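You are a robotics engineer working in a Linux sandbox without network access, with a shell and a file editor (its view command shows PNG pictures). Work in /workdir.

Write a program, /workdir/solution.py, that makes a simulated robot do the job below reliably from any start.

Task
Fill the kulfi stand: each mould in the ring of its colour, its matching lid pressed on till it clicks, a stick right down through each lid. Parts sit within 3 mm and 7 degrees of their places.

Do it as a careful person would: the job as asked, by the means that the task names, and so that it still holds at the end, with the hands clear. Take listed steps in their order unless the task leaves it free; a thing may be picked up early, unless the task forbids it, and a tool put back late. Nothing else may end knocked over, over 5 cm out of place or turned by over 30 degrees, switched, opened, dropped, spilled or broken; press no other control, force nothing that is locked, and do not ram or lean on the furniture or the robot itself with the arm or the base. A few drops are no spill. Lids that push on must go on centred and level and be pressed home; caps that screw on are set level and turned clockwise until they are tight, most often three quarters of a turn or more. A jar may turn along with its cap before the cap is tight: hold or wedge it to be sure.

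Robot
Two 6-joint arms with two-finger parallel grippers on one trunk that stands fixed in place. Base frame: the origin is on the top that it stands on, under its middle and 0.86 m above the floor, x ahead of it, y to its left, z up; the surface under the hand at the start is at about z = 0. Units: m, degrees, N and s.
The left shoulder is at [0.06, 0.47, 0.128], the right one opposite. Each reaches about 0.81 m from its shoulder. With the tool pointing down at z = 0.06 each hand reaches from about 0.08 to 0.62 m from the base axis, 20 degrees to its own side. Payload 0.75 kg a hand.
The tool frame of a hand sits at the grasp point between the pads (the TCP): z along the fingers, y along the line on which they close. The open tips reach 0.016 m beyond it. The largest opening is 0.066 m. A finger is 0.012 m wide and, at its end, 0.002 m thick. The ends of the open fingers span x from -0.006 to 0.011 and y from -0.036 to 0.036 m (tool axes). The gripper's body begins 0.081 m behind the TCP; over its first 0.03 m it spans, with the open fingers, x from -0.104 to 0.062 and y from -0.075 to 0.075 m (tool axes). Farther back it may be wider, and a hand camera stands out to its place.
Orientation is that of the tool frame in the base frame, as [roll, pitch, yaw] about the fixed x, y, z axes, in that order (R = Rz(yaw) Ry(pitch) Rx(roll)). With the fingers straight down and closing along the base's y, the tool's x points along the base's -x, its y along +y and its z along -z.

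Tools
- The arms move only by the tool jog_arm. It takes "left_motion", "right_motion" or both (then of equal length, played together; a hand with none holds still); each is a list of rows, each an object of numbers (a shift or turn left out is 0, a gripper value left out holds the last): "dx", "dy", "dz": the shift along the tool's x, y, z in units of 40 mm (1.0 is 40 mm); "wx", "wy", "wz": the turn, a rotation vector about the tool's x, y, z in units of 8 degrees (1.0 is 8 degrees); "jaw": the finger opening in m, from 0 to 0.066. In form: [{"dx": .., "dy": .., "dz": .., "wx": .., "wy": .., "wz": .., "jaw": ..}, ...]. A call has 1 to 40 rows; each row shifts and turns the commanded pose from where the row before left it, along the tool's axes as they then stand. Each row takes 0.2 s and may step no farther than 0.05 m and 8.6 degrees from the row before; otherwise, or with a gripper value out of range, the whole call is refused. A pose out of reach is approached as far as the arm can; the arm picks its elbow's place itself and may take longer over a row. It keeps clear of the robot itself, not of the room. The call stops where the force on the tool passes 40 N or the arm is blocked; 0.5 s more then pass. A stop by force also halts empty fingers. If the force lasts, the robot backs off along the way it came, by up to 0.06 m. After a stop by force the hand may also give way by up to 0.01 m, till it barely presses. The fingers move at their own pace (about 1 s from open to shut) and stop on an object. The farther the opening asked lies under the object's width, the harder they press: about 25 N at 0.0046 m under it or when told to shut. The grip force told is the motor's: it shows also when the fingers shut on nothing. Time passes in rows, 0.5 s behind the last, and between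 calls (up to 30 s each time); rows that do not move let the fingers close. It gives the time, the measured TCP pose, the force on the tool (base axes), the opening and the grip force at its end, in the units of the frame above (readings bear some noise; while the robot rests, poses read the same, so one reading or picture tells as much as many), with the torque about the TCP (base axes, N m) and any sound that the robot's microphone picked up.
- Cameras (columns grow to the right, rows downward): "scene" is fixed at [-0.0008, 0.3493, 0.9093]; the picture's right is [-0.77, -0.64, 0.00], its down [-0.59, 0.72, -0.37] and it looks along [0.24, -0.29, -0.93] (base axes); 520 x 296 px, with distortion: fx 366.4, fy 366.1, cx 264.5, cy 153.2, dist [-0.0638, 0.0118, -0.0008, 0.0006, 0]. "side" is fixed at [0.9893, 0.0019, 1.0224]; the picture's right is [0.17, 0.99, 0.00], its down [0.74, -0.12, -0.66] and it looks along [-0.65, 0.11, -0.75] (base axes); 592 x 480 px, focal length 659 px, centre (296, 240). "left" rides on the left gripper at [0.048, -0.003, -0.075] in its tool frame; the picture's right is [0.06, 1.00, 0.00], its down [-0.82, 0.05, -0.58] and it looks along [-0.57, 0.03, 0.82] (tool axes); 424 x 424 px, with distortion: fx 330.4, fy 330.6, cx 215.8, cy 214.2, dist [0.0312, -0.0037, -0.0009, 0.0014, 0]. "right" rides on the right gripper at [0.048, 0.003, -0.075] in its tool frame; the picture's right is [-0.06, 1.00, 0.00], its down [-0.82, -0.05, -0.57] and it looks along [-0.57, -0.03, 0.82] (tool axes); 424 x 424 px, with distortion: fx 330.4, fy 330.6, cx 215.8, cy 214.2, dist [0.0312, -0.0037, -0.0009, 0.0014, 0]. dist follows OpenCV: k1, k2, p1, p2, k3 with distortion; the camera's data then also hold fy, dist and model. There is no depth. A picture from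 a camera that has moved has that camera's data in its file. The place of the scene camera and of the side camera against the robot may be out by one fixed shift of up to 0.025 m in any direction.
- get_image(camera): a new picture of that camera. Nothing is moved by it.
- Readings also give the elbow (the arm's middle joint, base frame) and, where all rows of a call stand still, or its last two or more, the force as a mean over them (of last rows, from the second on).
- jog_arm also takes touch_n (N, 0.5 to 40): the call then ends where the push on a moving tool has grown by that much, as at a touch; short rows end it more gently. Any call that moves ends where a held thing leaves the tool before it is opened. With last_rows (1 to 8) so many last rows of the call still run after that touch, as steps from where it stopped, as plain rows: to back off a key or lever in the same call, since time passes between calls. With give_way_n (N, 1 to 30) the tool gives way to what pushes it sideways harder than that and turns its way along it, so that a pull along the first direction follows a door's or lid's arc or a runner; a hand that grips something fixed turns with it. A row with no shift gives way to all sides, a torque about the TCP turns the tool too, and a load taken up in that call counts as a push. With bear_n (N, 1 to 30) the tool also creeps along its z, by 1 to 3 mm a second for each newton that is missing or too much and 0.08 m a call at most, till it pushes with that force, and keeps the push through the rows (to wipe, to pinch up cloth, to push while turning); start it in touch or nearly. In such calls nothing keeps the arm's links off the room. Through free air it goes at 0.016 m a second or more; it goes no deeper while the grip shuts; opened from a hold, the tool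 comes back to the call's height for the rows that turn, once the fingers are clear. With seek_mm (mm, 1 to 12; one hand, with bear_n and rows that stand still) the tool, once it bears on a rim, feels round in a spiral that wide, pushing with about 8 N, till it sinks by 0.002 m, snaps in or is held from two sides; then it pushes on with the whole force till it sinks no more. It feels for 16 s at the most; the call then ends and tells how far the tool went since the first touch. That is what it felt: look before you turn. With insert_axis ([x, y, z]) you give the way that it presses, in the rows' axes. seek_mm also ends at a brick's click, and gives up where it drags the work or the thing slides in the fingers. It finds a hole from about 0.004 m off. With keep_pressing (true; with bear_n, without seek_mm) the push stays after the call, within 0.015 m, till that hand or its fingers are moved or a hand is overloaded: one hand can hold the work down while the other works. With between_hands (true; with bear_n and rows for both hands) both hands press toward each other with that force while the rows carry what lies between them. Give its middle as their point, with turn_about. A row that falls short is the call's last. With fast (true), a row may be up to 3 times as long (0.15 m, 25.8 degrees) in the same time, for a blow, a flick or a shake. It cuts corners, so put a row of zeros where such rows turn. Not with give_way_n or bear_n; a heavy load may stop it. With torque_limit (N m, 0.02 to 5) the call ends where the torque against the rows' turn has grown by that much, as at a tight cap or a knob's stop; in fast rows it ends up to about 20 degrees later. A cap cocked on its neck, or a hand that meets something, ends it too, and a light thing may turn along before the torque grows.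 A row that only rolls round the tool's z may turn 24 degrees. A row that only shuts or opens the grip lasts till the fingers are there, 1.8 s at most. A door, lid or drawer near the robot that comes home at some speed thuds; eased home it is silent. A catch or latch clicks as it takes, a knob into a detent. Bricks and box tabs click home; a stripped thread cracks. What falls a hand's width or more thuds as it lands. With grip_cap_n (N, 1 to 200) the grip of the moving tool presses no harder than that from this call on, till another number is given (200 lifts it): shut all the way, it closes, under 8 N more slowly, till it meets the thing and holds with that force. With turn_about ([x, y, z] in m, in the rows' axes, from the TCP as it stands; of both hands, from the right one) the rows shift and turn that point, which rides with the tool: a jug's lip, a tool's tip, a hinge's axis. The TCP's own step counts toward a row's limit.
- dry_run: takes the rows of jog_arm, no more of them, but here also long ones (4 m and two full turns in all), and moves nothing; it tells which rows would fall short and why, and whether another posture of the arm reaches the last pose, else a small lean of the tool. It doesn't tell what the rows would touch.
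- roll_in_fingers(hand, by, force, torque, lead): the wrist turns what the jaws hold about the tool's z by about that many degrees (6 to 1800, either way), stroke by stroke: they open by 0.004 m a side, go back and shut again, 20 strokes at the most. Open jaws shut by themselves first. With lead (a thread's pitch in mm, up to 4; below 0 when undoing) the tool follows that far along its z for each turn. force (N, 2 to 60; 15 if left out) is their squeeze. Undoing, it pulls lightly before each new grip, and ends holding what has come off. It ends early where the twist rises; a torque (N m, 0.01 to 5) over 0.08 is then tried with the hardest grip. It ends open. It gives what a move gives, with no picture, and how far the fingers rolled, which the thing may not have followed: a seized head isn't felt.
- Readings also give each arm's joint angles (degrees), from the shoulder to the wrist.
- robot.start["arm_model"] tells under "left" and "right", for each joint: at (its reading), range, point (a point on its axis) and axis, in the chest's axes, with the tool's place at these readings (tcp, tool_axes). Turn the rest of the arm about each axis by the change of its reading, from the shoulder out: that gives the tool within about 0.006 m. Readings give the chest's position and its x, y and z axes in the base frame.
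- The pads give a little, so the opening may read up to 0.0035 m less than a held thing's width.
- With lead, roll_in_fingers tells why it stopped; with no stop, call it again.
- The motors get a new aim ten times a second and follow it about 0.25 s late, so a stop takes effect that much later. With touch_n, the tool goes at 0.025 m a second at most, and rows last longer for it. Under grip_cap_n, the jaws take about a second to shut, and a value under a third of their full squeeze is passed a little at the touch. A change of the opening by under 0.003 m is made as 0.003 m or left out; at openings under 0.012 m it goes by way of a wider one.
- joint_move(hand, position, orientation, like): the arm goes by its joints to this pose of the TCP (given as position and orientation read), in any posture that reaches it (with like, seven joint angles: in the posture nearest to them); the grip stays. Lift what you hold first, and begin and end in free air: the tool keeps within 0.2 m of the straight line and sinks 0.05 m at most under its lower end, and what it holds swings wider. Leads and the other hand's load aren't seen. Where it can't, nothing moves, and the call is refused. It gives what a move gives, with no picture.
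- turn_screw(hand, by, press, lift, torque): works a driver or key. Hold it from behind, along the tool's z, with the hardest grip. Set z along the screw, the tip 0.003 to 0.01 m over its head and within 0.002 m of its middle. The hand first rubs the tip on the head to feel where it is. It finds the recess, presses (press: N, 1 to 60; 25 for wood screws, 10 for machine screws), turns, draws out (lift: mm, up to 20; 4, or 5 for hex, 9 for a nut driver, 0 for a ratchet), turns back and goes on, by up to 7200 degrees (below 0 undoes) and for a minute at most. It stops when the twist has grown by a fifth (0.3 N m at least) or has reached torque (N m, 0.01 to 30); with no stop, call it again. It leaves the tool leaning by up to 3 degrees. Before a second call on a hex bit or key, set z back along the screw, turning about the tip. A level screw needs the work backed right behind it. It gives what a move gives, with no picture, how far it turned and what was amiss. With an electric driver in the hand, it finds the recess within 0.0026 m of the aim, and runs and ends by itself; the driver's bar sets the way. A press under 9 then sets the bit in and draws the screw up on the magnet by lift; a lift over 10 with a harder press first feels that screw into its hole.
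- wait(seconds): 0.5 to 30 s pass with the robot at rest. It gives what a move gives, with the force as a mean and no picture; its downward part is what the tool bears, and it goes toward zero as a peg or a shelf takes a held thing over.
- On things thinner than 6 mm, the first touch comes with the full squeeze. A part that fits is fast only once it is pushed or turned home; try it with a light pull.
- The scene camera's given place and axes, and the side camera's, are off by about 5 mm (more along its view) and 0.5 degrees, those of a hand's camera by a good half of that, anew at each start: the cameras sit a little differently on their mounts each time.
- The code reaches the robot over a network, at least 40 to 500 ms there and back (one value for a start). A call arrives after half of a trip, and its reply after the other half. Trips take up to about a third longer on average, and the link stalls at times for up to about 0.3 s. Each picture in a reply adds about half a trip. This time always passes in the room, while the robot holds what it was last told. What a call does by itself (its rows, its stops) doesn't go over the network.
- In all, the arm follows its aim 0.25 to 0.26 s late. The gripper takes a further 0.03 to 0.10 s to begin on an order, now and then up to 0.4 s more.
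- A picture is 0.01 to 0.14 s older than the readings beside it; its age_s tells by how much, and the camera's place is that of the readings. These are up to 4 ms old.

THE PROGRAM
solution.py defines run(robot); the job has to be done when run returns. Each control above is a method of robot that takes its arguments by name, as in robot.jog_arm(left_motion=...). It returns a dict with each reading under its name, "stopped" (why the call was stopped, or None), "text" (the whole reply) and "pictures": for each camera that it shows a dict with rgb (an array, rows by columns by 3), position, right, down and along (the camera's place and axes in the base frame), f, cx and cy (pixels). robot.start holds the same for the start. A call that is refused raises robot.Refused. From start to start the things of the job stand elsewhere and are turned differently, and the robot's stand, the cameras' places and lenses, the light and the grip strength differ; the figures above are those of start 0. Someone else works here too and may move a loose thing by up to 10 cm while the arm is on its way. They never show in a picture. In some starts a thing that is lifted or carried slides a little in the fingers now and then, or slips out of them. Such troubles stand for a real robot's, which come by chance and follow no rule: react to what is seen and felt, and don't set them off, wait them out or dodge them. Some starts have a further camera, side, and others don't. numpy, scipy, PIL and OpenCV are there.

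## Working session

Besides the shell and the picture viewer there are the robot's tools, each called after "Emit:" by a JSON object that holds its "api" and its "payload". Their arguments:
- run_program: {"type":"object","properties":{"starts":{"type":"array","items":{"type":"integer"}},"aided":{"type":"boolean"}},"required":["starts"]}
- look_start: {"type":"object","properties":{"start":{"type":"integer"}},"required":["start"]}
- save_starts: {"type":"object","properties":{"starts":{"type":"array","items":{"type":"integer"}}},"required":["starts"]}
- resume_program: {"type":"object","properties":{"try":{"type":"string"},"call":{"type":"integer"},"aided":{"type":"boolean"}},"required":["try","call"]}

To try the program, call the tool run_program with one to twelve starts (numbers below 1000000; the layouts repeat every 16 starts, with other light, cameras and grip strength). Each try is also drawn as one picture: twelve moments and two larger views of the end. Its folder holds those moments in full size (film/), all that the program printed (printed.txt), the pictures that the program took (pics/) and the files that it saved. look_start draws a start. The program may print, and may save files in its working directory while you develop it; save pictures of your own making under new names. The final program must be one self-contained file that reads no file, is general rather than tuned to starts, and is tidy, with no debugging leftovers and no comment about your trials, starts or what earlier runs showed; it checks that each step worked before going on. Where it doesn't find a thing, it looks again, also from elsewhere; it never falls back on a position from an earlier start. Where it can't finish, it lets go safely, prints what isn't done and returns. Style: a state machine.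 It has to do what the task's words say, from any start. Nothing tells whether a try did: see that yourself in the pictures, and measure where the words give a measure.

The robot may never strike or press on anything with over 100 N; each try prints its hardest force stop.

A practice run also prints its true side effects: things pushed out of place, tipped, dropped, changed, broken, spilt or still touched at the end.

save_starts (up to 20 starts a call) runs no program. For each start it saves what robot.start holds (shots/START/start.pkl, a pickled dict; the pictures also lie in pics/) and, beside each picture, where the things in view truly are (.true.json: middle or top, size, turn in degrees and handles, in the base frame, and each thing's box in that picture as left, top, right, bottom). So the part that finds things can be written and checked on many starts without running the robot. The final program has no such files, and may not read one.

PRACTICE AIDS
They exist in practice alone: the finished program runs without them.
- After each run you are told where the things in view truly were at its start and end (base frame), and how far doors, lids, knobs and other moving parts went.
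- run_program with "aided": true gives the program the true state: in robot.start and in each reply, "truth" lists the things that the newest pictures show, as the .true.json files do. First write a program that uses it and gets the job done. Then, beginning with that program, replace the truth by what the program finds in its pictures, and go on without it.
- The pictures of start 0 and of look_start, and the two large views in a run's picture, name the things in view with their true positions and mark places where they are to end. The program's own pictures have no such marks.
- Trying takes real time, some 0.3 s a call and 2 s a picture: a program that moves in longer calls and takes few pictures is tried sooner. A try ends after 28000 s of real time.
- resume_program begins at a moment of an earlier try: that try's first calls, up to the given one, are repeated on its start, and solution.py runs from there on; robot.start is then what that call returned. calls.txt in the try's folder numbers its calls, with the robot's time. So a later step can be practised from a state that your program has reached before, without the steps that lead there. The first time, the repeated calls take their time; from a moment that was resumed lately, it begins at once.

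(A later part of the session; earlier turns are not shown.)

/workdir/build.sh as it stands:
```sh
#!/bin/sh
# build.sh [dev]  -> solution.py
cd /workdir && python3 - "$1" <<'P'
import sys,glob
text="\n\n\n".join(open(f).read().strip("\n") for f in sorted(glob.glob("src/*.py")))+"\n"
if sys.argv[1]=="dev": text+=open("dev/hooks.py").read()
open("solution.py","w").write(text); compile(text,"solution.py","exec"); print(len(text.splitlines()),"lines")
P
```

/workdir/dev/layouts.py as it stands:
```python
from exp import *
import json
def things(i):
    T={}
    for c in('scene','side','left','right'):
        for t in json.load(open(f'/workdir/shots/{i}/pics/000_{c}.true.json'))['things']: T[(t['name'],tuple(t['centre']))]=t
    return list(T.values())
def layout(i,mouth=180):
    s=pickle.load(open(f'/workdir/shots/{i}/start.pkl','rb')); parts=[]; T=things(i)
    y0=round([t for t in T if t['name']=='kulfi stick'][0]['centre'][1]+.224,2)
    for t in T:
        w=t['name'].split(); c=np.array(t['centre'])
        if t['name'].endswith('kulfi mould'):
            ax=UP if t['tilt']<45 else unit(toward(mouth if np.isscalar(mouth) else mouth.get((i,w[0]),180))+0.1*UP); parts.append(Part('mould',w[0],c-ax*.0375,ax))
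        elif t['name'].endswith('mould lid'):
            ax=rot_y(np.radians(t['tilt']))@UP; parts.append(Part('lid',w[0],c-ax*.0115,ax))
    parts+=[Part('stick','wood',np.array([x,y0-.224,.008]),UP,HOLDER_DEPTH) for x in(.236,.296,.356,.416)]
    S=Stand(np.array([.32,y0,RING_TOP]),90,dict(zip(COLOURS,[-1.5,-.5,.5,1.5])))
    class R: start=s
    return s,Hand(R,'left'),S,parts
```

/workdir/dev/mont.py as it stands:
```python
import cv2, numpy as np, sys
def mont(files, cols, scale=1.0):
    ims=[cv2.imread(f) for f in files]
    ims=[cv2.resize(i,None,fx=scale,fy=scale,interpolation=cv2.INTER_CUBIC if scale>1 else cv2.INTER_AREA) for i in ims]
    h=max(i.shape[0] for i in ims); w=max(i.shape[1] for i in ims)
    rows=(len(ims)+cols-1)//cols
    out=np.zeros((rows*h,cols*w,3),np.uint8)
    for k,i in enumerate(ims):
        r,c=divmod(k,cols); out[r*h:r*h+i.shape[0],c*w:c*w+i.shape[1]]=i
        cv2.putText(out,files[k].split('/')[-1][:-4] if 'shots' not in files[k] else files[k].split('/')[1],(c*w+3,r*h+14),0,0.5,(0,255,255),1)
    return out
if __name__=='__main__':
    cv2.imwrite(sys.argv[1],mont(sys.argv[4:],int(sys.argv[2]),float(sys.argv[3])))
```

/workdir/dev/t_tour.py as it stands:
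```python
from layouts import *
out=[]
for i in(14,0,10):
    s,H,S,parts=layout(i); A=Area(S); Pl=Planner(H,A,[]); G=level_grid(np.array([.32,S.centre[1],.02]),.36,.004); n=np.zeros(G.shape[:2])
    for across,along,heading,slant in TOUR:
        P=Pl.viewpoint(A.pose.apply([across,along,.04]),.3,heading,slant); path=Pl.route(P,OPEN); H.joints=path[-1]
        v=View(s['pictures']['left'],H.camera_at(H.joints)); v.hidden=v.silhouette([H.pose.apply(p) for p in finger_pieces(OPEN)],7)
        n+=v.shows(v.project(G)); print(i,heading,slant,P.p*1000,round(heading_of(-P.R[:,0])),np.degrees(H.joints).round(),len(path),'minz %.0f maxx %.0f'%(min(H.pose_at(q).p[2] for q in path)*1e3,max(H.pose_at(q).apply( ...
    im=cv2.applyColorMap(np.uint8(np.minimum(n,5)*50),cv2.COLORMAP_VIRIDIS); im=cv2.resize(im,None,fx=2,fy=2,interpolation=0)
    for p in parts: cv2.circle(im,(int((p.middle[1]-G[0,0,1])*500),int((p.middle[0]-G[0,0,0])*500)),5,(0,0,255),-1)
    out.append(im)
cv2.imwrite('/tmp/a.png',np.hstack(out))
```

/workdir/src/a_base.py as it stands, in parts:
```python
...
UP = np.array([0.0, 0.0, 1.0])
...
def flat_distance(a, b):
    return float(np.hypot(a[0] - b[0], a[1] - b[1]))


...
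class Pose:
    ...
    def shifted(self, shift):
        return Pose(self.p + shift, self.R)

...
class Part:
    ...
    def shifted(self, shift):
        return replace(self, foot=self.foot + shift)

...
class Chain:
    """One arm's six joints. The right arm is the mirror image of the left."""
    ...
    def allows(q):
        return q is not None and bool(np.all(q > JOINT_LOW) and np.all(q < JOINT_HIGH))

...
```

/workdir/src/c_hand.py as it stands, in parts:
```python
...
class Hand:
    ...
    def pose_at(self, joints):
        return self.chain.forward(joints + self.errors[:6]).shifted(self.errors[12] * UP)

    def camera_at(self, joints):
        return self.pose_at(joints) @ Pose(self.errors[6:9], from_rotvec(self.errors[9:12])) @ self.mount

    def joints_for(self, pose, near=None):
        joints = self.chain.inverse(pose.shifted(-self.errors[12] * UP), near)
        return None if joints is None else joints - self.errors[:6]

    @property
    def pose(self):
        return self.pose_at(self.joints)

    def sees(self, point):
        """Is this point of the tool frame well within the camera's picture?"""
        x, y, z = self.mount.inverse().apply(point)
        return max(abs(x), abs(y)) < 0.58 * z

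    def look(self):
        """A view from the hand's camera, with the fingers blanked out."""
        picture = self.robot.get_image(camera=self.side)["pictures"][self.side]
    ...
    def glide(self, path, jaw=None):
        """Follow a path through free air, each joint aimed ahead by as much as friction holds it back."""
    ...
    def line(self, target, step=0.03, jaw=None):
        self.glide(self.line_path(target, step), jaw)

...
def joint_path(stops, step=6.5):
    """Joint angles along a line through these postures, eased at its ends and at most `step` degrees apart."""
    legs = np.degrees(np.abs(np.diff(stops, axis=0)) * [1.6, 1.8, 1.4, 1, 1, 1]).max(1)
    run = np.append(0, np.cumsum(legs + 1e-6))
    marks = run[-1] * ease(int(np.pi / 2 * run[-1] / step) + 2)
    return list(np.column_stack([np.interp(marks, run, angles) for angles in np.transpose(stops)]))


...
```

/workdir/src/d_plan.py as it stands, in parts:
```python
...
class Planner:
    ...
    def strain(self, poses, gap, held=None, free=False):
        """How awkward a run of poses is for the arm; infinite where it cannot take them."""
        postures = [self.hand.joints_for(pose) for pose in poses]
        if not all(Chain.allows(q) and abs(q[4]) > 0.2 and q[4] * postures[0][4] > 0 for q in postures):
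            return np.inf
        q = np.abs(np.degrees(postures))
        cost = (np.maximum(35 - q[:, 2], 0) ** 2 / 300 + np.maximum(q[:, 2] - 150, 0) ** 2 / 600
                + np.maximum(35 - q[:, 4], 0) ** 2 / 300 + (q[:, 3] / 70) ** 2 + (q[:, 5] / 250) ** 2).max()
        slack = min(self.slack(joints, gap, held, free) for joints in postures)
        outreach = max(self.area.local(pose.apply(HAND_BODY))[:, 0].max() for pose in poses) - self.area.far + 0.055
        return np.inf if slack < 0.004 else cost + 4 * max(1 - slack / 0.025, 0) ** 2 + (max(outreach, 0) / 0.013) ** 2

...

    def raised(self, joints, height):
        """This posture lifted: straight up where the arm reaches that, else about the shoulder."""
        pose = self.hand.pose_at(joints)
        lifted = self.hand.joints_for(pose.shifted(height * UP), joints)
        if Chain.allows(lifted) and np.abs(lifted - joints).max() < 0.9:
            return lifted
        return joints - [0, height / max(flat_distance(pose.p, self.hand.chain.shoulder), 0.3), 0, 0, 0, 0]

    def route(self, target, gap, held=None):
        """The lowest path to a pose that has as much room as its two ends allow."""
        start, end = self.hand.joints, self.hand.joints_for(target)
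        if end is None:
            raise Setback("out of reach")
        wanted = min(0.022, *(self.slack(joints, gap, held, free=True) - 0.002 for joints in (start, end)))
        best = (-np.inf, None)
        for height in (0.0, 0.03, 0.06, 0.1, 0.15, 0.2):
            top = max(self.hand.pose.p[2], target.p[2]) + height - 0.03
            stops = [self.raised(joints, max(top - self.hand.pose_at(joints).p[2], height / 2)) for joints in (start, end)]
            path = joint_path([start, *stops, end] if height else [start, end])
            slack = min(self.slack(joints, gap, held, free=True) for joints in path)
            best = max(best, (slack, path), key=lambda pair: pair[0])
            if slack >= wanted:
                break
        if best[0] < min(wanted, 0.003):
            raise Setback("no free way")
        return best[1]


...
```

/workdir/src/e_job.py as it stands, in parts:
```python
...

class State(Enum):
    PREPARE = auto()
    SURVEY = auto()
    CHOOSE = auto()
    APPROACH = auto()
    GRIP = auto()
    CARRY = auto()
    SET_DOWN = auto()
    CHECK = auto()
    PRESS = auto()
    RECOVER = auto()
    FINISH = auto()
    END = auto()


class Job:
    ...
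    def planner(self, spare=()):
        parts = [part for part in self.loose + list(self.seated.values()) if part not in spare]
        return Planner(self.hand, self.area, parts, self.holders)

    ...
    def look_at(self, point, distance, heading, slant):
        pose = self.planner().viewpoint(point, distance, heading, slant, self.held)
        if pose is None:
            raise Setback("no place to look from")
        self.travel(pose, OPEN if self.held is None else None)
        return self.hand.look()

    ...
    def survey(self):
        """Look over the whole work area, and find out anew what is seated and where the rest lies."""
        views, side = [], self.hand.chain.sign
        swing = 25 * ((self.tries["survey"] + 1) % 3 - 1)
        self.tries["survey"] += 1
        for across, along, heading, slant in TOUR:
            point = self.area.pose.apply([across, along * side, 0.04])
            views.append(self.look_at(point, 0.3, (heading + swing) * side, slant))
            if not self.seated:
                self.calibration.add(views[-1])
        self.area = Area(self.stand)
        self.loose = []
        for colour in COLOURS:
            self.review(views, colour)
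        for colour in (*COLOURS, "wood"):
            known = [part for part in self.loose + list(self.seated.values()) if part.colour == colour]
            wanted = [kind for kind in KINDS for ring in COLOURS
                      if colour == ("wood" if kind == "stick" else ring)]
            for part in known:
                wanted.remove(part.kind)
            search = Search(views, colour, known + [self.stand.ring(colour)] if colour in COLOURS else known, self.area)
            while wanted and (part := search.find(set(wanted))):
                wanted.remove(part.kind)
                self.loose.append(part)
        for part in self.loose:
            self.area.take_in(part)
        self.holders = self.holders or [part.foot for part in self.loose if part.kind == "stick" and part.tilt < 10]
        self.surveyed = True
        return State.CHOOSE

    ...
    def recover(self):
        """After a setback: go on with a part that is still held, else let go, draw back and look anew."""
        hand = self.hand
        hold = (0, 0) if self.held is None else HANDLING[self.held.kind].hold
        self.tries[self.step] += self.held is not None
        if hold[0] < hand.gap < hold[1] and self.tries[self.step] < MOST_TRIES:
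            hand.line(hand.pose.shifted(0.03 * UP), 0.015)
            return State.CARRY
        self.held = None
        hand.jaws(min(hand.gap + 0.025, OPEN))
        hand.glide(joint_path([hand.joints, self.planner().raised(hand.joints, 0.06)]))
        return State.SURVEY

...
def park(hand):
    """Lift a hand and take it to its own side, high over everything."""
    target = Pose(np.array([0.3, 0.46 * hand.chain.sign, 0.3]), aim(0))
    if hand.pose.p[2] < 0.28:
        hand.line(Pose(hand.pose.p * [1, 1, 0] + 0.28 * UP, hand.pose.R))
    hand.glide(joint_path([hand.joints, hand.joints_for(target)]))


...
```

```bash
cd /workdir && python3 - <<'E'
e=open('src/e_job.py').read()
i=e.index('TOUR = '); j=e.index('class State')
e=e[:i]+'''TOUR = [(0.0, 0.0, 0, 20), (0.0, 0.09, 60, 8), (-0.14, 0.18, -30, 5), (-0.14, 0.18, -50, 30), (0.08, 0.18, -90, 5),
        (0.0, -0.09, -150, 5), (-0.16, -0.05, -90, 20), (0.0, -0.09, -90, 22), (0.02, -0.09, -55, 22)]


'''+e[j:]
e=e.replace("self.look_at(point, 0.3, (heading","self.look_at(point, 0.32, (heading")
open('src/e_job.py','w').write(e)
E
./build.sh dev; cd dev && sed -i 's/,.3,heading/,.32,heading/; s/for i in(14,0,10)/for i in(7,8,10)/' t_tour.py && python3 t_tour.py | head -9
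```

```text
1463 lines
7 0 20 [245.93 152.95 258.45] 0 [ 56.   5.  78.   7. 101.  57.] 12 minz 258 maxx 469
7 60 8 [303.93 218.06 269.07] 60 [34. -4. 89. 21. 93. 96.] 11 minz 259 maxx 407
7 -30 5 [168.48 340.06 270.17] -30 [ 44. -21. 107.   6. 117.  15.] 21 minz 267 maxx 404
7 -50 30 [110.99 416.83 242.27] -50 [ 46. -56. 127.   0. 107.  -4.] 17 minz 242 maxx 308
7 -90 5 [402.95 345.01 270.17] -90 [ 31.   8.  75. -21. 108. -64.] 29 minz 243 maxx 478
7 -150 5 [334.47  64.95 270.17] -150 [ 65.  31.  39. -25. 110. -93.] 15 minz 270 maxx 483
7 -90 20 [162.95 174.07 258.45] -90 [ 72.  -3.  88.  -3. 103. -18.] 20 minz 258 maxx 371
7 -90 22 [322.95 141.65 255.73] -90 [ 53.  17.  62.  -4. 106. -38.] 10 minz 256 maxx 398
7 -55 22 [295.59 128.57 255.73] -55 [ 55.  17.  63.   0. 107.   0.] 11 minz 256 maxx 398
```

View /tmp/a.png

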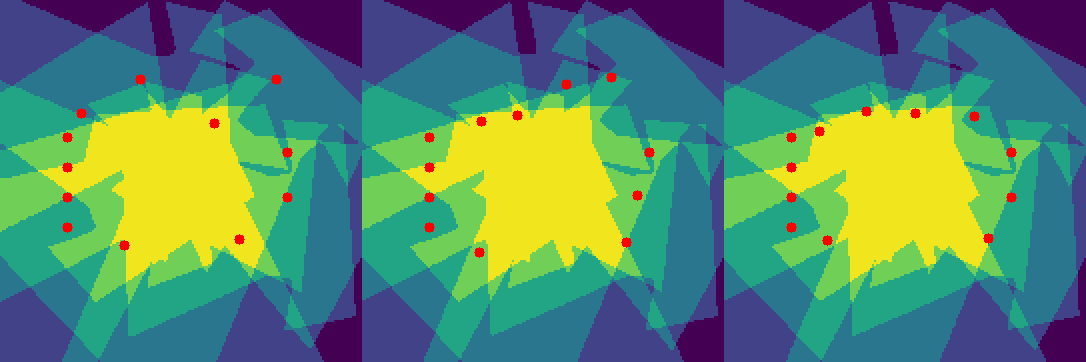

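```bash
cd /workdir && python3 - <<'E'
d=open('src/d_plan.py').read()
d=d.replace('''        q = np.abs(np.degrees(postures))
        cost = (np.maximum(35 - q[:, 2], 0) ** 2 / 300 + np.maximum(q[:, 2] - 150, 0) ** 2 / 600
                + np.maximum(35 - q[:, 4], 0) ** 2 / 300 + (q[:, 3] / 70) ** 2 + (q[:, 5] / 250) ** 2).max()
''','''        _, lift, elbow, roll, pitch, twist = np.degrees(postures).T
        cramp = np.maximum([-30 - lift, 35 - elbow, elbow - 150, 35 - np.abs(pitch)], 0)
        cost = (((cramp / 18) ** 2).sum(0) + (roll / 70) ** 2 + (twist / 250) ** 2).max()
''')
open('src/d_plan.py','w').write(d)
E
./build.sh dev
```

```text
1463 lines
```

Emit:
{"api": "run_program", "payload": {"starts": [12], "aided": true}}

```text
start 12: the program ran to its end; ended at 0 s after 0 calls; force stops 0; side effects: none; picture: runs/008_start12/film.png
truly, at the start (base frame, m): red kulfi mould middle [0.208, 0.129, 0.046], turned -111.0 degrees; kulfi stick middle [0.236, -0.024, 0.062], turned -90.0 degrees; yellow kulfi mould middle [0.192, 0.347, 0.046], turned 50.0 degrees; kulfi stick middle [0.296, -0.024, 0.062], turned -90.0 degrees; green kulfi mould middle [0.179, 0.015, 0.046], turned -108.0 degrees; kulfi stick middle [0.356, -0.024, 0.062], turned -90.0 degrees; blue kulfi mould middle [0.22, 0.245, 0.046], turned -90.0 degrees; kulfi stick middle [0.416, -0.025, 0.062], turned -90.0 degrees; red mould lid middle [0.355, 0.415, 0.02], turned -90.0 degrees; yellow mould lid middle [0.456, 0.095, 0.02], turned 115.0 degrees; green mould lid middle [0.265, 0.415, 0.02], turned -90.0 degrees; blue mould lid middle [0.41, 0.309, 0.02], turned 93.0 degrees; rolling pin middle [0.35, 0.535, 0.019], turned -90.0 degrees; coconut scraper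 crank middle [0.46, -0.177, 0.11], turned to 0.0 degrees (shut 0.0, open 360.0); grey parts board middle [0.325, 0.2, 0.024], turned -90.0 degrees; kulfi stand middle [0.32, 0.2, 0.032], turned -90.0 degrees
truly, at the end (base frame, m): red kulfi mould middle [0.208, 0.129, 0.046], turned -111.0 degrees; kulfi stick middle [0.236, -0.024, 0.062], turned -90.0 degrees; yellow kulfi mould middle [0.192, 0.347, 0.046], turned 50.0 degrees; kulfi stick middle [0.296, -0.024, 0.062], turned -90.0 degrees; green kulfi mould middle [0.179, 0.015, 0.046], turned -108.0 degrees; kulfi stick middle [0.356, -0.024, 0.062], turned -90.0 degrees; blue kulfi mould middle [0.22, 0.245, 0.046], turned -90.0 degrees; kulfi stick middle [0.416, -0.025, 0.062], turned -90.0 degrees; red mould lid middle [0.355, 0.415, 0.02], turned -90.0 degrees; yellow mould lid middle [0.456, 0.095, 0.02], turned 115.0 degrees; green mould lid middle [0.265, 0.415, 0.02], turned -90.0 degrees; blue mould lid middle [0.41, 0.309, 0.02], turned 93.0 degrees; rolling pin middle [0.35, 0.535, 0.019], turned -90.0 degrees; coconut scraper crank middle [0.46, -0.177, 0.11], turned to 0.0 degrees (shut 0.0, open 360.0); grey parts board middle [0.325, 0.2, 0.024], turned -90.0 degrees; kulfi stand middle [0.32, 0.2, 0.032], turned -90.0 degrees
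truly, parts that move: coconut scraper crank turns from 0 (shut) to 360 (open) degrees: 0 at the start, 0 to 0 on the way, 0 at the end
prepare: out of reach
Not done: the mould at the blue ring, the mould at the green ring, the mould at the yellow ring, the mould at the red ring, the lid at the blue ring, the lid at the green ring, the lid at the yellow ring, the lid at the red ring, the stick at the blue ring, the stick at the green ring, the stick at the yellow ring, the stick at the red ring
```

```bash
cd /workdir && python3 - <<'E'
d=open('src/d_plan.py').read()
i=d.index('    def raised(self'); j=d.index('    def route(self')
d=d[:i]+d[j:]
d=d.replace("self.raised(joints, max(","self.hand.raised(joints, max(")
open('src/d_plan.py','w').write(d)
c=open('src/c_hand.py').read()
c=c.replace('''    @property
    def pose(self):
        return self.pose_at(self.joints)
''','''    def raised(self, joints, height):
        """This posture lifted: straight up where the arm reaches that, else about the shoulder."""
        pose = self.pose_at(joints)
        lifted = self.joints_for(pose.shifted(height * UP), joints)
        if Chain.allows(lifted) and np.abs(lifted - joints).max() < 0.9:
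            return lifted
        return joints - [0, height / max(flat_distance(pose.p, self.chain.shoulder), 0.3), 0, 0, 0, 0]

    @property
    def pose(self):
        return self.pose_at(self.joints)
''')
open('src/c_hand.py','w').write(c)
e=open('src/e_job.py').read()
e=e.replace("self.planner().raised(hand.joints, 0.06)","hand.raised(hand.joints, 0.06)")
e=e.replace('''    if hand.pose.p[2] < 0.28:
        hand.line(Pose(hand.pose.p * [1, 1, 0] + 0.28 * UP, hand.pose.R))
    hand.glide(joint_path([hand.joints, hand.joints_for(target)]))
''','''    lifted = hand.raised(hand.joints, max(0.27 - hand.pose.p[2], 0.0))
    hand.glide(joint_path([hand.joints, lifted, hand.joints_for(target)]))
''')
open('src/e_job.py','w').write(e)
E
./build.sh dev
```

```text
1462 lines
```

Emit:
{"api": "run_program", "payload": {"starts": [12], "aided": true}}

```text
start 12: the program crashed; ended at 75 s after 28 calls; force stops 0; side effects: kulfi mould yellow is still touched; picture: runs/009_start12/film.png
truly, at the start (base frame, m): red kulfi mould middle [0.208, 0.129, 0.046], turned -111.0 degrees; kulfi stick middle [0.236, -0.024, 0.062], turned -90.0 degrees; yellow kulfi mould middle [0.192, 0.347, 0.046], turned 50.0 degrees; kulfi stick middle [0.296, -0.024, 0.062], turned -90.0 degrees; green kulfi mould middle [0.179, 0.015, 0.046], turned -108.0 degrees; kulfi stick middle [0.356, -0.024, 0.062], turned -90.0 degrees; blue kulfi mould middle [0.22, 0.245, 0.046], turned -90.0 degrees; kulfi stick middle [0.416, -0.025, 0.062], turned -90.0 degrees; red mould lid middle [0.355, 0.415, 0.02], turned -90.0 degrees; yellow mould lid middle [0.456, 0.095, 0.02], turned 115.0 degrees; green mould lid middle [0.265, 0.415, 0.02], turned -90.0 degrees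; blue mould lid middle [0.41, 0.309, 0.02], turned 93.0 degrees; rolling pin middle [0.35, 0.535, 0.019], turned -90.0 degrees; coconut scraper crank middle [0.46, -0.177, 0.11], turned to 0.0 degrees (shut 0.0, open 360.0); grey parts board middle [0.325, 0.2, 0.024], turned -90.0 degrees; kulfi stand middle [0.32, 0.2, 0.032], turned -90.0 degrees
truly, at the end (base frame, m): red kulfi mould middle [0.208, 0.129, 0.046], turned -111.0 degrees; kulfi stick middle [0.236, -0.024, 0.062], turned -90.0 degrees; yellow kulfi mould middle [0.277, 0.275, 0.125], turned 47.0 degrees; kulfi stick middle [0.296, -0.024, 0.062], turned -90.0 degrees; green kulfi mould middle [0.179, 0.015, 0.046], turned -107.0 degrees; kulfi stick middle [0.356, -0.024, 0.062], turned -90.0 degrees; blue kulfi mould middle [0.22, 0.245, 0.046], turned -90.0 degrees; kulfi stick middle [0.416, -0.025, 0.062], turned -90.0 degrees; red mould lid middle [0.355, 0.415, 0.02], turned -90.0 degrees; yellow mould lid middle [0.456, 0.095, 0.02], turned 115.0 degrees; green mould lid middle [0.265, 0.415, 0.02], turned -90.0 degrees; blue mould lid middle [0.41, 0.309, 0.02], turned 93.0 degrees; kulfi stand middle [0.32, 0.2, 0.032], turned -90.0 degrees; grey parts board middle [0.325, 0.2, 0.024], turned -90.0 degrees; spice box lid middle [0.3, -0.53, 0.072], turned -90.0 degrees; round spice box middle [0.3, -0.53, 0.028], turned -90.0 degrees
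truly, parts that move: coconut scraper crank turns from 0 (shut) to 360 (open) degrees: 0 at the start, 0 to 0 on the way, 0 at the end; lime press lever turns from 0 (shut) to 100 (open) degrees: 100 at the start, 100 to 100 on the way, 100 at the end
Traceback (most recent call last):
  File "solution.py", line 1460, in run
    try: JOB.run()
         ~~~~~~~^^
  File "solution.py", line 1061, in run
    state = handlers[state]()
  File "solution.py", line 1445, in g
    r = f(self)
  File "solution.py", line 1269, in carry
    self.held = self.measure_held(view)
                ~~~~~~~~~~~~~~~~~^^^^^^
  File "solution.py", line 1253, in measure_held
    fits = [fit_part([view], guess, shift, tilt, reaches, self.alike(guess))
            ~~~~~~~~^^^^^^^^^^^^^^^^^^^^^^^^^^^^^^^^^^^^^^^^^^^^^^^^^^^^^^^^
  File "solution.py", line 1432, in fit_part
    f = _fit_part(views, guess, *a, **k)
  File "solution.py", line 409, in fit_part
    points, normals = view.outline(guess.carried(motion(x)))
                      ~~~~~~~~~~~~^^^^^^^^^^^^^^^^^^^^^^^^^^
  File "solution.py", line 350, in outline
    share = ((marks - run[i]) / (run[i + 1] - run[i]))[:, None]
                                 ~~~^^^^^^^
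IndexError: index 67 is out of bounds for axis 0 with size 67
```

```bash
cd /workdir && cut -c1-200 runs/009_start12/log.txt | head -60; cd runs/009_start12 && python3 ../../dev/mont.py /tmp/a.png 4 0.45 a*.jpg
```

```text
  0    0 PREPARE None 0
  1    7 SURVEY None 0
  2   11      mv 19 [245.4 218.9 257.2] hd -0 ln -8 lead [-1.4 -2.7  2.2] F [-2.2  1.5 -1.7] gap 66.0 q [50, -6, 91, 6, 100, 51]
  3   11     cal True err 0.14 [-0.  -0.  -0.   1.9  0.5 -0. ] [ 0.   0.  -0.3] z 0.3 [313.5 199.1  55. ] -89.15
  4   16      mv 11 [303.3 284.7 268.3] hd 60 ln -20 lead [-2.9  0.3  3.1] F [ 3.8 -1.6  2.1] gap 66.0 q [24, -10, 96, 19, 96, 86]
  5   16     cal True err 0.11 [-0.   0.1 -0.   1.7  0.2 -0.6] [-0.9 -0.4 -0.7] z 0.3 [316.8 197.2  55. ] -89.69
  6   22      mv 22 [163.8 404.  270. ] hd -30 ln -23 lead [0.4 2.1 0.6] F [ 2.3 -1.3  0.4] gap 66.0 q [31, -30, 113, -1, 120, 2]
  7   22     cal True err 0.13 [-0.   0.1 -0.1  1.6  0.5 -1.5] [-0.1  0.2 -0.1] z 0.5 [315.5 196.7  55. ] -90.44
  8   26      mv 10 [129.7 452.  259.1] hd -50 ln -8 lead [ 1.2  2.6 -1.1] F [ 1.1 -0.8  2. ] gap 66.0 q [24, -50, 123, -5, 114, -25]
  9   26     cal True err 0.14 [-0.   0.4 -0.2  1.5  0.4 -1.6] [ 0.5  0.9 -0.9] z 0.7 [315.8 196.9  55. ] -90.60
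 10   32      mv 24 [400.1 409.7 268.3] hd -90 ln -24 lead [2.4 0.8 2.7] F [-4.2  2.4 -1.3] gap 66.0 q [22, 2, 83, -24, 103, -70]
 11   32     cal True err 0.16 [-0.   0.1  0.3  1.4  0.2 -1.4] [ 0.7  0.1 -0.9] z 2.2 [315.8 197.8  55. ] -90.40
 12   37      mv 17 [330.9 128.4 267.3] hd -150 ln -24 lead [ 0.8 -0.5  3.6] F [-2.   5.  -2.5] gap 66.0 q [62, 15, 66, -26, 99, -91]
 13   37     cal True err 0.15 [-0.   0.2  0.2  1.4  0.2 -1.4] [ 0.8  0.1 -1. ] z 2.2 [315.8 197.8  55. ] -90.43
 14   42      mv 19 [163.5 239.5 258. ] hd -90 ln -9 lead [-4.6  1.5  2.3] F [ 2.8 -3.5  1.1] gap 66.0 q [69, -15, 101, -5, 102, -21]
 15   42     cal False err 0.15 [-0.   0.2  0.2  1.4  0.2 -1.4] [ 0.8  0.1 -1. ] z 2.2 [315.8 197.8  55. ] -90.43
 16   46      mv 10 [320.2 207.  255.5] hd -90 ln -7 lead [ 2.8 -0.7  1. ] F [-2.6  2.9 -2.5] gap 66.0 q [48, 5, 78, -6, 101, -41]
 17   46     cal True err 0.16 [-0.   0.2  0.2  1.4  0.2 -1.4] [ 1.  -0.1 -1.2] z 1.9 [315.9 197.9  55. ] -90.42
 18   50      mv 11 [294.5 192.6 253.4] hd -56 ln -7 lead [-3.7  1.8  5.7] F [ 3.4 -3.5  1.8] gap 66.0 q [50, 5, 79, -2, 102, -4]
 19   50     cal True err 0.15 [-0.   0.2  0.2  1.4  0.2 -1.4] [ 0.9 -0.  -1.1] z 2.1 [315.9 197.9  55. ] -90.42
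 19   50   loose blue mould mid [216.3 243.7  47.3] ax [ 0.1 -0.3 57.3] | err [0.4 0.7 1.3] tilt 0/0
 19   50   loose blue lid mid [408.1 306.4  24.3] ax [15.2 -2.8 55.2] | err [ 2.2 -0.5  4.3] tilt 16/0
 19   50   loose green lid mid [262.9 414.6  24.6] ax [ 9.2 12.9 55.1] | err [2.  1.7 4.6] tilt 16/0
 19   50   loose yellow mould mid [188.7 345.6  47.4] ax [ 0.5  0.2 57.3] | err [0.8 0.7 1.4] tilt 0/0
 19   50   loose yellow lid mid [452.1  91.2  23.9] ax [13.5 -8.8 55. ] | err [ 0.2 -1.7  3.9] tilt 16/0
 19   50   loose red lid mid [353.7 412.8  24.6] ax [16.1  0.4 55. ] | err [ 2.8 -0.1  4.6] tilt 16/0
 19   50   loose red mould mid [202.2 120.   47.5] ax [ -0.3   0.  -57.3] | err [-1.7 -6.9  1.5] tilt 180/0
 19   50   loose stick mid [411.6 -29.7  60.4] ax [ 0.3  0.1 57.3] | err [-0.3 -2.6 -1.6] tilt 0/1
 19   50   loose stick mid [351.2 -27.6  60.4] ax [ 0.4  0.  57.3] | err [-0.7 -1.6 -1.6] tilt 0/1
 19   50   loose stick mid [230.9 -25.4  61.5] ax [ 0.1 -0.1 57.3] | err [-1.   0.6 -0.5] tilt 0/1
 19   50   loose stick mid [291.  -25.9  61.2] ax [ 0.3  0.  57.3] | err [-0.9  0.2 -0.8] tilt 0/1
 19   50   seated [] cpu 7.2
 19   50 APPROACH ('mould', 'yellow') 1
 20   62      mv 20 [191.4 344.2 152.9] hd -41 ln -0 lead [-0.4  1.1 -1.2] F [ 1.7 -1.9  0.9] gap 66.0 q [43, -33, 134, -1, 78, 3]
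 21   62     still True [100.   74.8   3.6]
 21   62     fit yellow mould mid [188.6 346.1  47. ] ax [ 0.5 -0.2 57.3] moved [-0.1  0.5 -0.4] seen 1.00 q 0.99 | err [0.7 1.1 1. ] tilt 1/0
 21   62 TAKE ('mould', 'yellow') 1
 22   64      mv 5 [191.6 343.9 108.5] hd -41 ln -0 lead [-1.6  0.7 -2. ] F [0.  0.2 1.8] gap 66.0 q 
 23   64     still True [100.   76.5   2.2]
 24   67      mv 5 [190.7 344.   80.6] hd -41 ln -0 lead [-1.1  0.9 -2. ] F [0.4 0.1 1.2] gap 66.0 q 
 24   67     centred: miss [-0.5 -0.1  0.1]
 25   70      mv 1 [190.  344.4  79.1] hd -41 ln -1 lead [-0.7  0.5 -0.4] F [-0.6 -0.4  1.6] gap 40.4 q 
 26   72      mv 6 [190.9 344.7 128.5] hd -42 ln -1 lead [ 0.4 -1.3  4.7] F [-0.6  0.3 -2.1] gap 40.4 q 
 26   72 CARRY ('mould', 'yellow') 1
 27   75      mv 10 [274.2 271.9 158.4] hd -45 ln -1 lead [2.6 0.7 2.2] F [-2.2  2.6 -0.6] gap 40.4 q [43, -11, 115, -1, 76, 0]
 28   75 Traceback (most recent call last):
  File "solution.py", line 1460, in run
    try: JOB.run()
         ~~~~~~~^^
  File "solution.py", line 1061, in run
    state = handlers[state]()
  File "solution.py", line 1445, in g
    r = f(self)
  File "solution.py", line 1269, in carry
    self.held = self.measure_held(view)
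                ~~~~~~~~~~~~~~~~~^^^^^^
  File "solution.py", line 1253, in measure_held
    fits = [fit_part([view], guess, shift, tilt, reaches, self.alike(guess))
            ~~~~~~~~^^^^^^^^^^^^^^^^^^^^^^^^^^^^^^^^^^^^^^^^^^^^^^^^^^^^^^^^
  File "solution.py", line 1432, in fit_part
```

View /tmp/a.png

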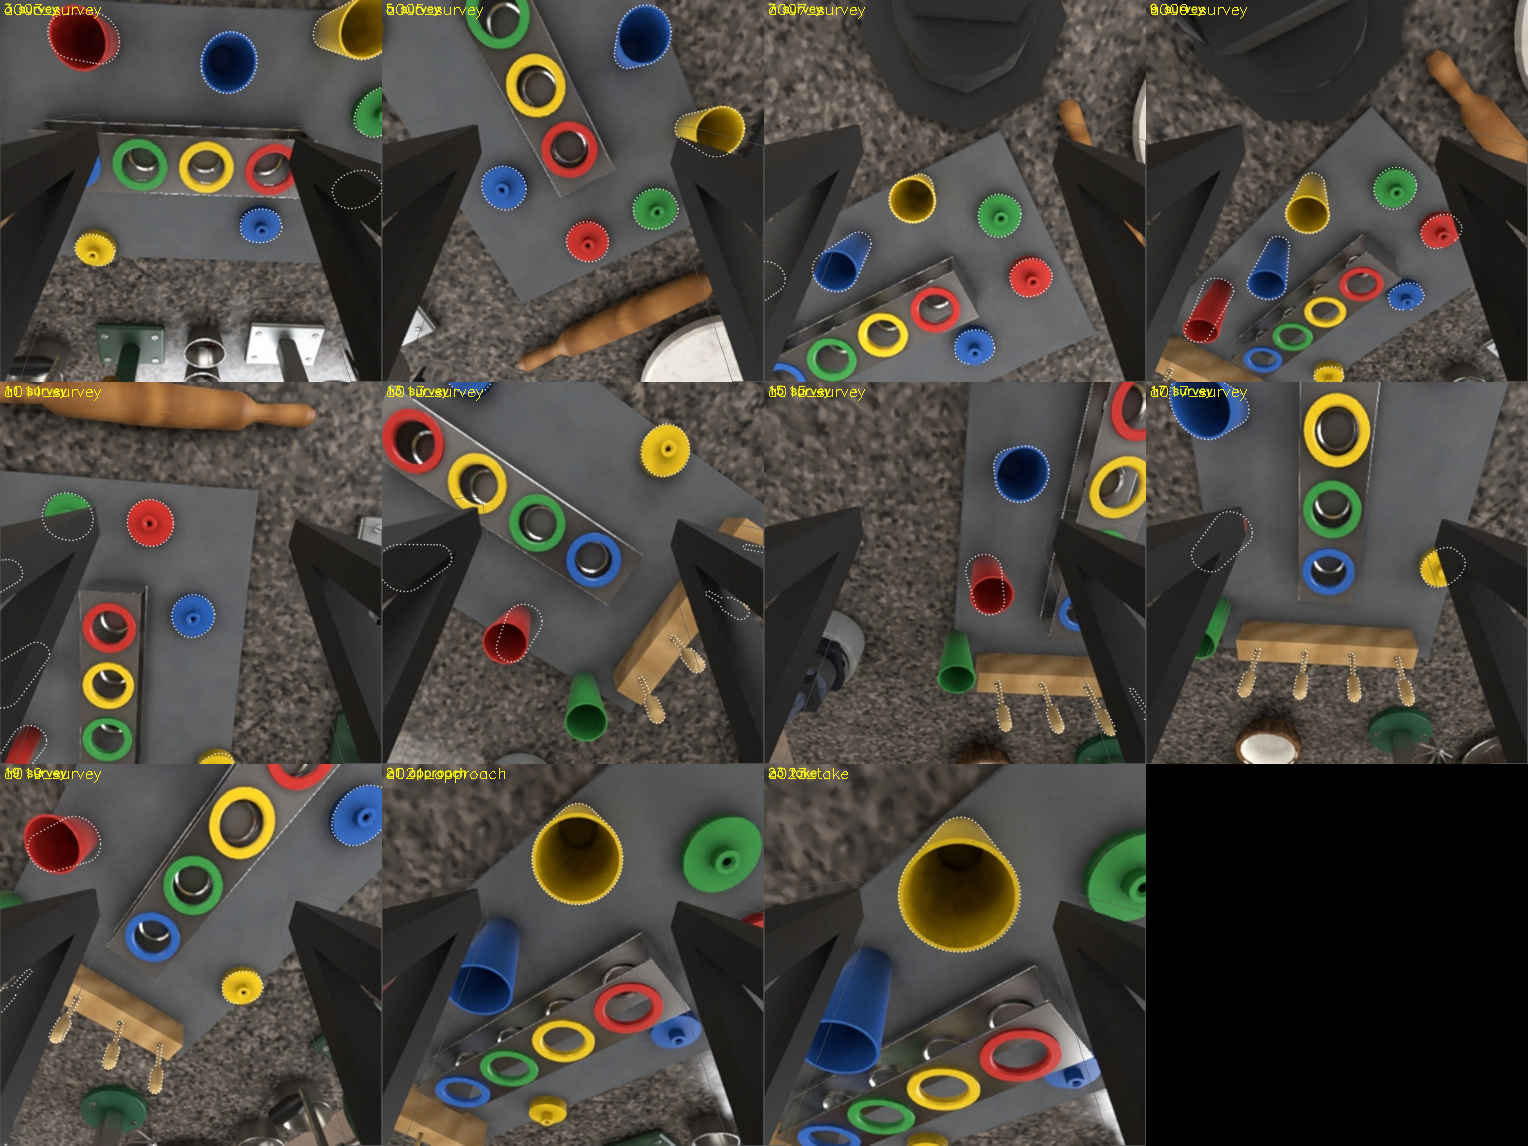

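```bash
cd /workdir && cat build.sh && wc -l src/*.py dev/*.py && cat src/a_base.py
```

```text
#!/bin/sh
# build.sh [dev]  -> solution.py
cd /workdir && python3 - "$1" <<'P'
import sys,glob
text="\n\n\n".join(open(f).read().strip("\n") for f in sorted(glob.glob("src/*.py")))+"\n"
if sys.argv[1]=="dev": text+=open("dev/hooks.py").read()
open("solution.py","w").write(text); compile(text,"solution.py","exec"); print(len(text.splitlines()),"lines")
P
   231 src/a_base.py
   326 src/b_vision.py
   225 src/c_hand.py
   227 src/d_plan.py
   365 src/e_job.py
    67 dev/ba.py
    39 dev/base.py
    29 dev/em.py
    38 dev/exp.py
    33 dev/geo.py
    84 dev/hooks.py
    20 dev/kin.py
    20 dev/layouts.py
    13 dev/mont.py
    23 dev/t_cal.py
    13 dev/t_dbg.py
    20 dev/t_lying.py
    22 dev/t_plan.py
    12 dev/t_tour.py
    28 dev/t_tour2.py
    76 dev/vis.py
  1911 total
"""Fill the kulfi stand: moulds into their rings, lids pressed on, sticks through the lids.

One arm does the job. It first calibrates itself and its hand camera on the stand's rings; then a
state machine takes part after part: look, grip, see how it is held, put in place, look again.
Lengths are in metres; headings and leans are in degrees, joint angles in radians.
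"""
from collections import Counter
from dataclasses import dataclass, replace
from enum import Enum, auto

import cv2
import numpy as np
from scipy.ndimage import map_coordinates
from scipy.optimize import least_squares
from scipy.spatial.transform import Rotation

# ---------------------------------------------------------------------------------------- parts

COLOURS = ("blue", "green", "yellow", "red")
BOARD_TOP = 0.008
RING_TOP, RING_DEPTH, RING_OUTER, RING_INNER, RING_PITCH = 0.055, 0.0054, 0.028, 0.0194, 0.068
MOULD_HEIGHT, MOULD_FOOT, MOULD_MOUTH = 0.075, 0.0145, 0.022
LID_RADIUS, LID_DISC, LID_HEIGHT, BOSS_RADIUS = 0.0254, 0.0115, 0.023, 0.0075
SHAFT_RADIUS, SHAFT_LENGTH, KNOB_RADIUS, STICK_LENGTH = 0.0025, 0.079, 0.007, 0.108
STAND_SIZE = np.array([0.284, 0.068, RING_TOP])
MOULD_DEPTH, LID_DEPTH, STICK_DEPTH = 0.0375, 0.009, 0.0805     # how far each goes into or over what takes it
HOLDER_DEPTH = 0.04                                             # how deep the sticks stand in their holder

# Each shape is a list of convex pieces, each given by (radius, height) along the axis.
SHAPES = {
    "mould": [[(MOULD_FOOT, 0.0), (MOULD_MOUTH, MOULD_HEIGHT)]],
    "lid": [[(0.0247, 0.0), (LID_RADIUS, 0.009), (LID_RADIUS, LID_DISC)],
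            [(BOSS_RADIUS, LID_DISC), (BOSS_RADIUS, LID_HEIGHT)]],
    "stick": [[(SHAFT_RADIUS, 0.0), (SHAFT_RADIUS, SHAFT_LENGTH)],
              [(0.004, SHAFT_LENGTH), (KNOB_RADIUS, 0.083), (KNOB_RADIUS, 0.104), (0.004, STICK_LENGTH)]],
    "ring": [[(RING_OUTER, 0.0)]],
}

# Hue, its tolerance (degrees) and the least saturation of each material.
HUES = {"red": (2, 12, 0.5), "yellow": (48, 8, 0.55), "green": (127, 22, 0.38), "blue": (219, 13, 0.38),
        "wood": (35, 10, 0.28)}

UP = np.array([0.0, 0.0, 1.0])


# ------------------------------------------------------------------------------------- geometry

def unit(v):
    return np.asarray(v, float) / np.linalg.norm(v)


def rot_x(a):
    c, s = np.cos(a), np.sin(a)
    return np.array([[1, 0, 0], [0, c, -s], [0, s, c]])


def rot_y(a):
    c, s = np.cos(a), np.sin(a)
    return np.array([[c, 0, s], [0, 1, 0], [-s, 0, c]])


def rot_z(a):
    c, s = np.cos(a), np.sin(a)
    return np.array([[c, -s, 0], [s, c, 0], [0, 0, 1]])


def from_rotvec(w):
    return cv2.Rodrigues(np.asarray(w, float))[0]


def to_rotvec(R):
    return Rotation.from_matrix(R).as_rotvec()


def angle_between(a, b):
    return np.degrees(np.arccos(np.clip(unit(a) @ unit(b), -1, 1)))


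def turn_onto(a, b):
    """The least rotation that takes direction a onto direction b."""
    normal = np.cross(a, b)
    return from_rotvec(normal / max(np.linalg.norm(normal), 1e-12) * np.radians(angle_between(a, b)))


def wrap(degrees):
    return (degrees + 180) % 360 - 180


def heading_of(v):
    return np.degrees(np.arctan2(v[1], v[0]))


def toward(heading):
    return np.array([np.cos(np.radians(heading)), np.sin(np.radians(heading)), 0.0])


def flat_distance(a, b):
    return float(np.hypot(a[0] - b[0], a[1] - b[1]))


def aim(heading, lean=0.0):
    """Tool rotation with the fingers down, leaning toward a heading, and the jaws closing level."""
    return rot_z(np.radians(heading)) @ rot_y(-np.radians(lean)) @ np.diag([-1.0, 1.0, -1.0])


def frame_about(axis):
    """A rotation whose z is this axis and whose y is level."""
    return rot_z(np.arctan2(axis[1], axis[0])) @ rot_y(np.arctan2(np.hypot(axis[0], axis[1]), axis[2]))


def circle(radius, height, n=64):
    t = np.arange(n) * 2 * np.pi / n
    return np.column_stack([radius * np.cos(t), radius * np.sin(t), np.full(n, height)])


@dataclass
class Pose:
    p: np.ndarray
    R: np.ndarray

    def __matmul__(self, other):
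        return Pose(self.p + self.R @ other.p, self.R @ other.R)

    def inverse(self):
        return Pose(-self.R.T @ self.p, self.R.T)

    def apply(self, points):
        return self.p + np.asarray(points) @ self.R.T

    def shifted(self, shift):
        return Pose(self.p + shift, self.R)

    def blend(self, other, share):
        return Pose(self.p + share * (other.p - self.p), self.R @ from_rotvec(share * to_rotvec(self.R.T @ other.R)))


@dataclass(eq=False)
class Part:
    """A round thing: the middle of its foot, the direction of its axis, and how much of it is sunk from sight."""
    kind: str
    colour: str
    foot: np.ndarray
    axis: np.ndarray
    sunk: float = 0.0

    @property
    def name(self):
        return self.kind if self.colour == "wood" else f"{self.colour} {self.kind}"

    @property
    def height(self):
        return SHAPES[self.kind][-1][-1][1]

    @property
    def middle(self):
        return self.at(self.height / 2)

    @property
    def tilt(self):
        return angle_between(self.axis, UP)

    def at(self, height):
        return self.foot + height * self.axis

    def carried(self, pose):
        return replace(self, foot=pose.apply(self.foot), axis=pose.R @ self.axis)

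    def shifted(self, shift):
        return replace(self, foot=self.foot + shift)

    def pieces(self, n=64):
        """Points on the rims of each convex piece, as far as it is not sunk."""
        body, pieces = Pose(self.foot, frame_about(self.axis)), []
        for piece in SHAPES[self.kind]:
            radii, heights = np.transpose(piece)
            if heights[-1] >= self.sunk:
                rims = [circle(np.interp(h, heights, radii), h, n) for h in np.maximum(heights, self.sunk)]
                pieces.append(body.apply(np.vstack(rims)))
        return pieces

    @property
    def bottom(self):
        return np.vstack(self.pieces(16))[:, 2].min()


# ----------------------------------------------------------------------------------- kinematics

UPPER_ARM, FOREARM, TOOL_LENGTH = np.array([0.06, 0.0, 0.3]), 0.3, 0.2
FLANGE = np.array([[0.0, 0.0, 1.0], [0.0, 1.0, 0.0], [-1.0, 0.0, 0.0]])
JOINT_LOW = np.radians([-172, -101, 12, -170, -102, -170])
JOINT_HIGH = np.radians([172, 68, 175, 170, 123, 170])


class Chain:
    """One arm's six joints. The right arm is the mirror image of the left."""

    def __init__(self, side):
        self.sign = 1 if side == "left" else -1
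        self.shoulder = np.array([0.06, 0.47 * self.sign, 0.128])

    def forward(self, q):
        upper = rot_z(-self.sign * q[0]) @ rot_y(q[1])
        fore = upper @ rot_y(q[2] - np.pi / 2)
        hand = fore @ rot_x(-self.sign * q[3]) @ rot_y(q[4]) @ rot_x(-self.sign * q[5])
        return Pose(self.shoulder + upper @ UPPER_ARM + FOREARM * fore[:, 0] + TOOL_LENGTH * hand[:, 0], hand @ FLANGE)

    def inverse(self, pose, near=None):
        """Joint angles for a pose, nearest to `near` or else with the forearm least rolled; None if out of reach."""
        wrist = pose.p - TOOL_LENGTH * pose.R[:, 2] - self.shoulder
        span, upper = np.linalg.norm(wrist), np.linalg.norm(UPPER_ARM)
        if not 0.02 < span < upper + FOREARM:
            return None
        crook = np.arctan2(UPPER_ARM[0], UPPER_ARM[2])
        swing = np.arctan2(wrist[1], wrist[0])
        lift = (np.pi / 2 - crook - np.arcsin(wrist[2] / span)
                - np.arccos((upper ** 2 + span ** 2 - FOREARM ** 2) / (2 * upper * span)))
        elbow = np.pi + crook - np.arccos((upper ** 2 + FOREARM ** 2 - span ** 2) / (2 * upper * FOREARM))
        M = (rot_z(swing) @ rot_y(lift + elbow - np.pi / 2)).T @ pose.R @ FLANGE.T
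        postures = [np.array([-self.sign * swing, lift, elbow, -self.sign * np.arctan2(s * M[1, 0], -s * M[2, 0]),
                              s * np.arccos(np.clip(M[0, 0], -1, 1)),
                              -self.sign * np.arctan2(s * M[0, 1], s * M[0, 2])]) for s in (1, -1)]
        return min(postures, key=lambda q: abs(q[3]) if near is None else np.abs(q - near)[3:].sum())

    @staticmethod
    def allows(q):
        return q is not None and bool(np.all(q > JOINT_LOW) and np.all(q < JOINT_HIGH))

    def elbow(self, q):
        return self.shoulder + rot_z(-self.sign * q[0]) @ rot_y(q[1]) @ UPPER_ARM
```

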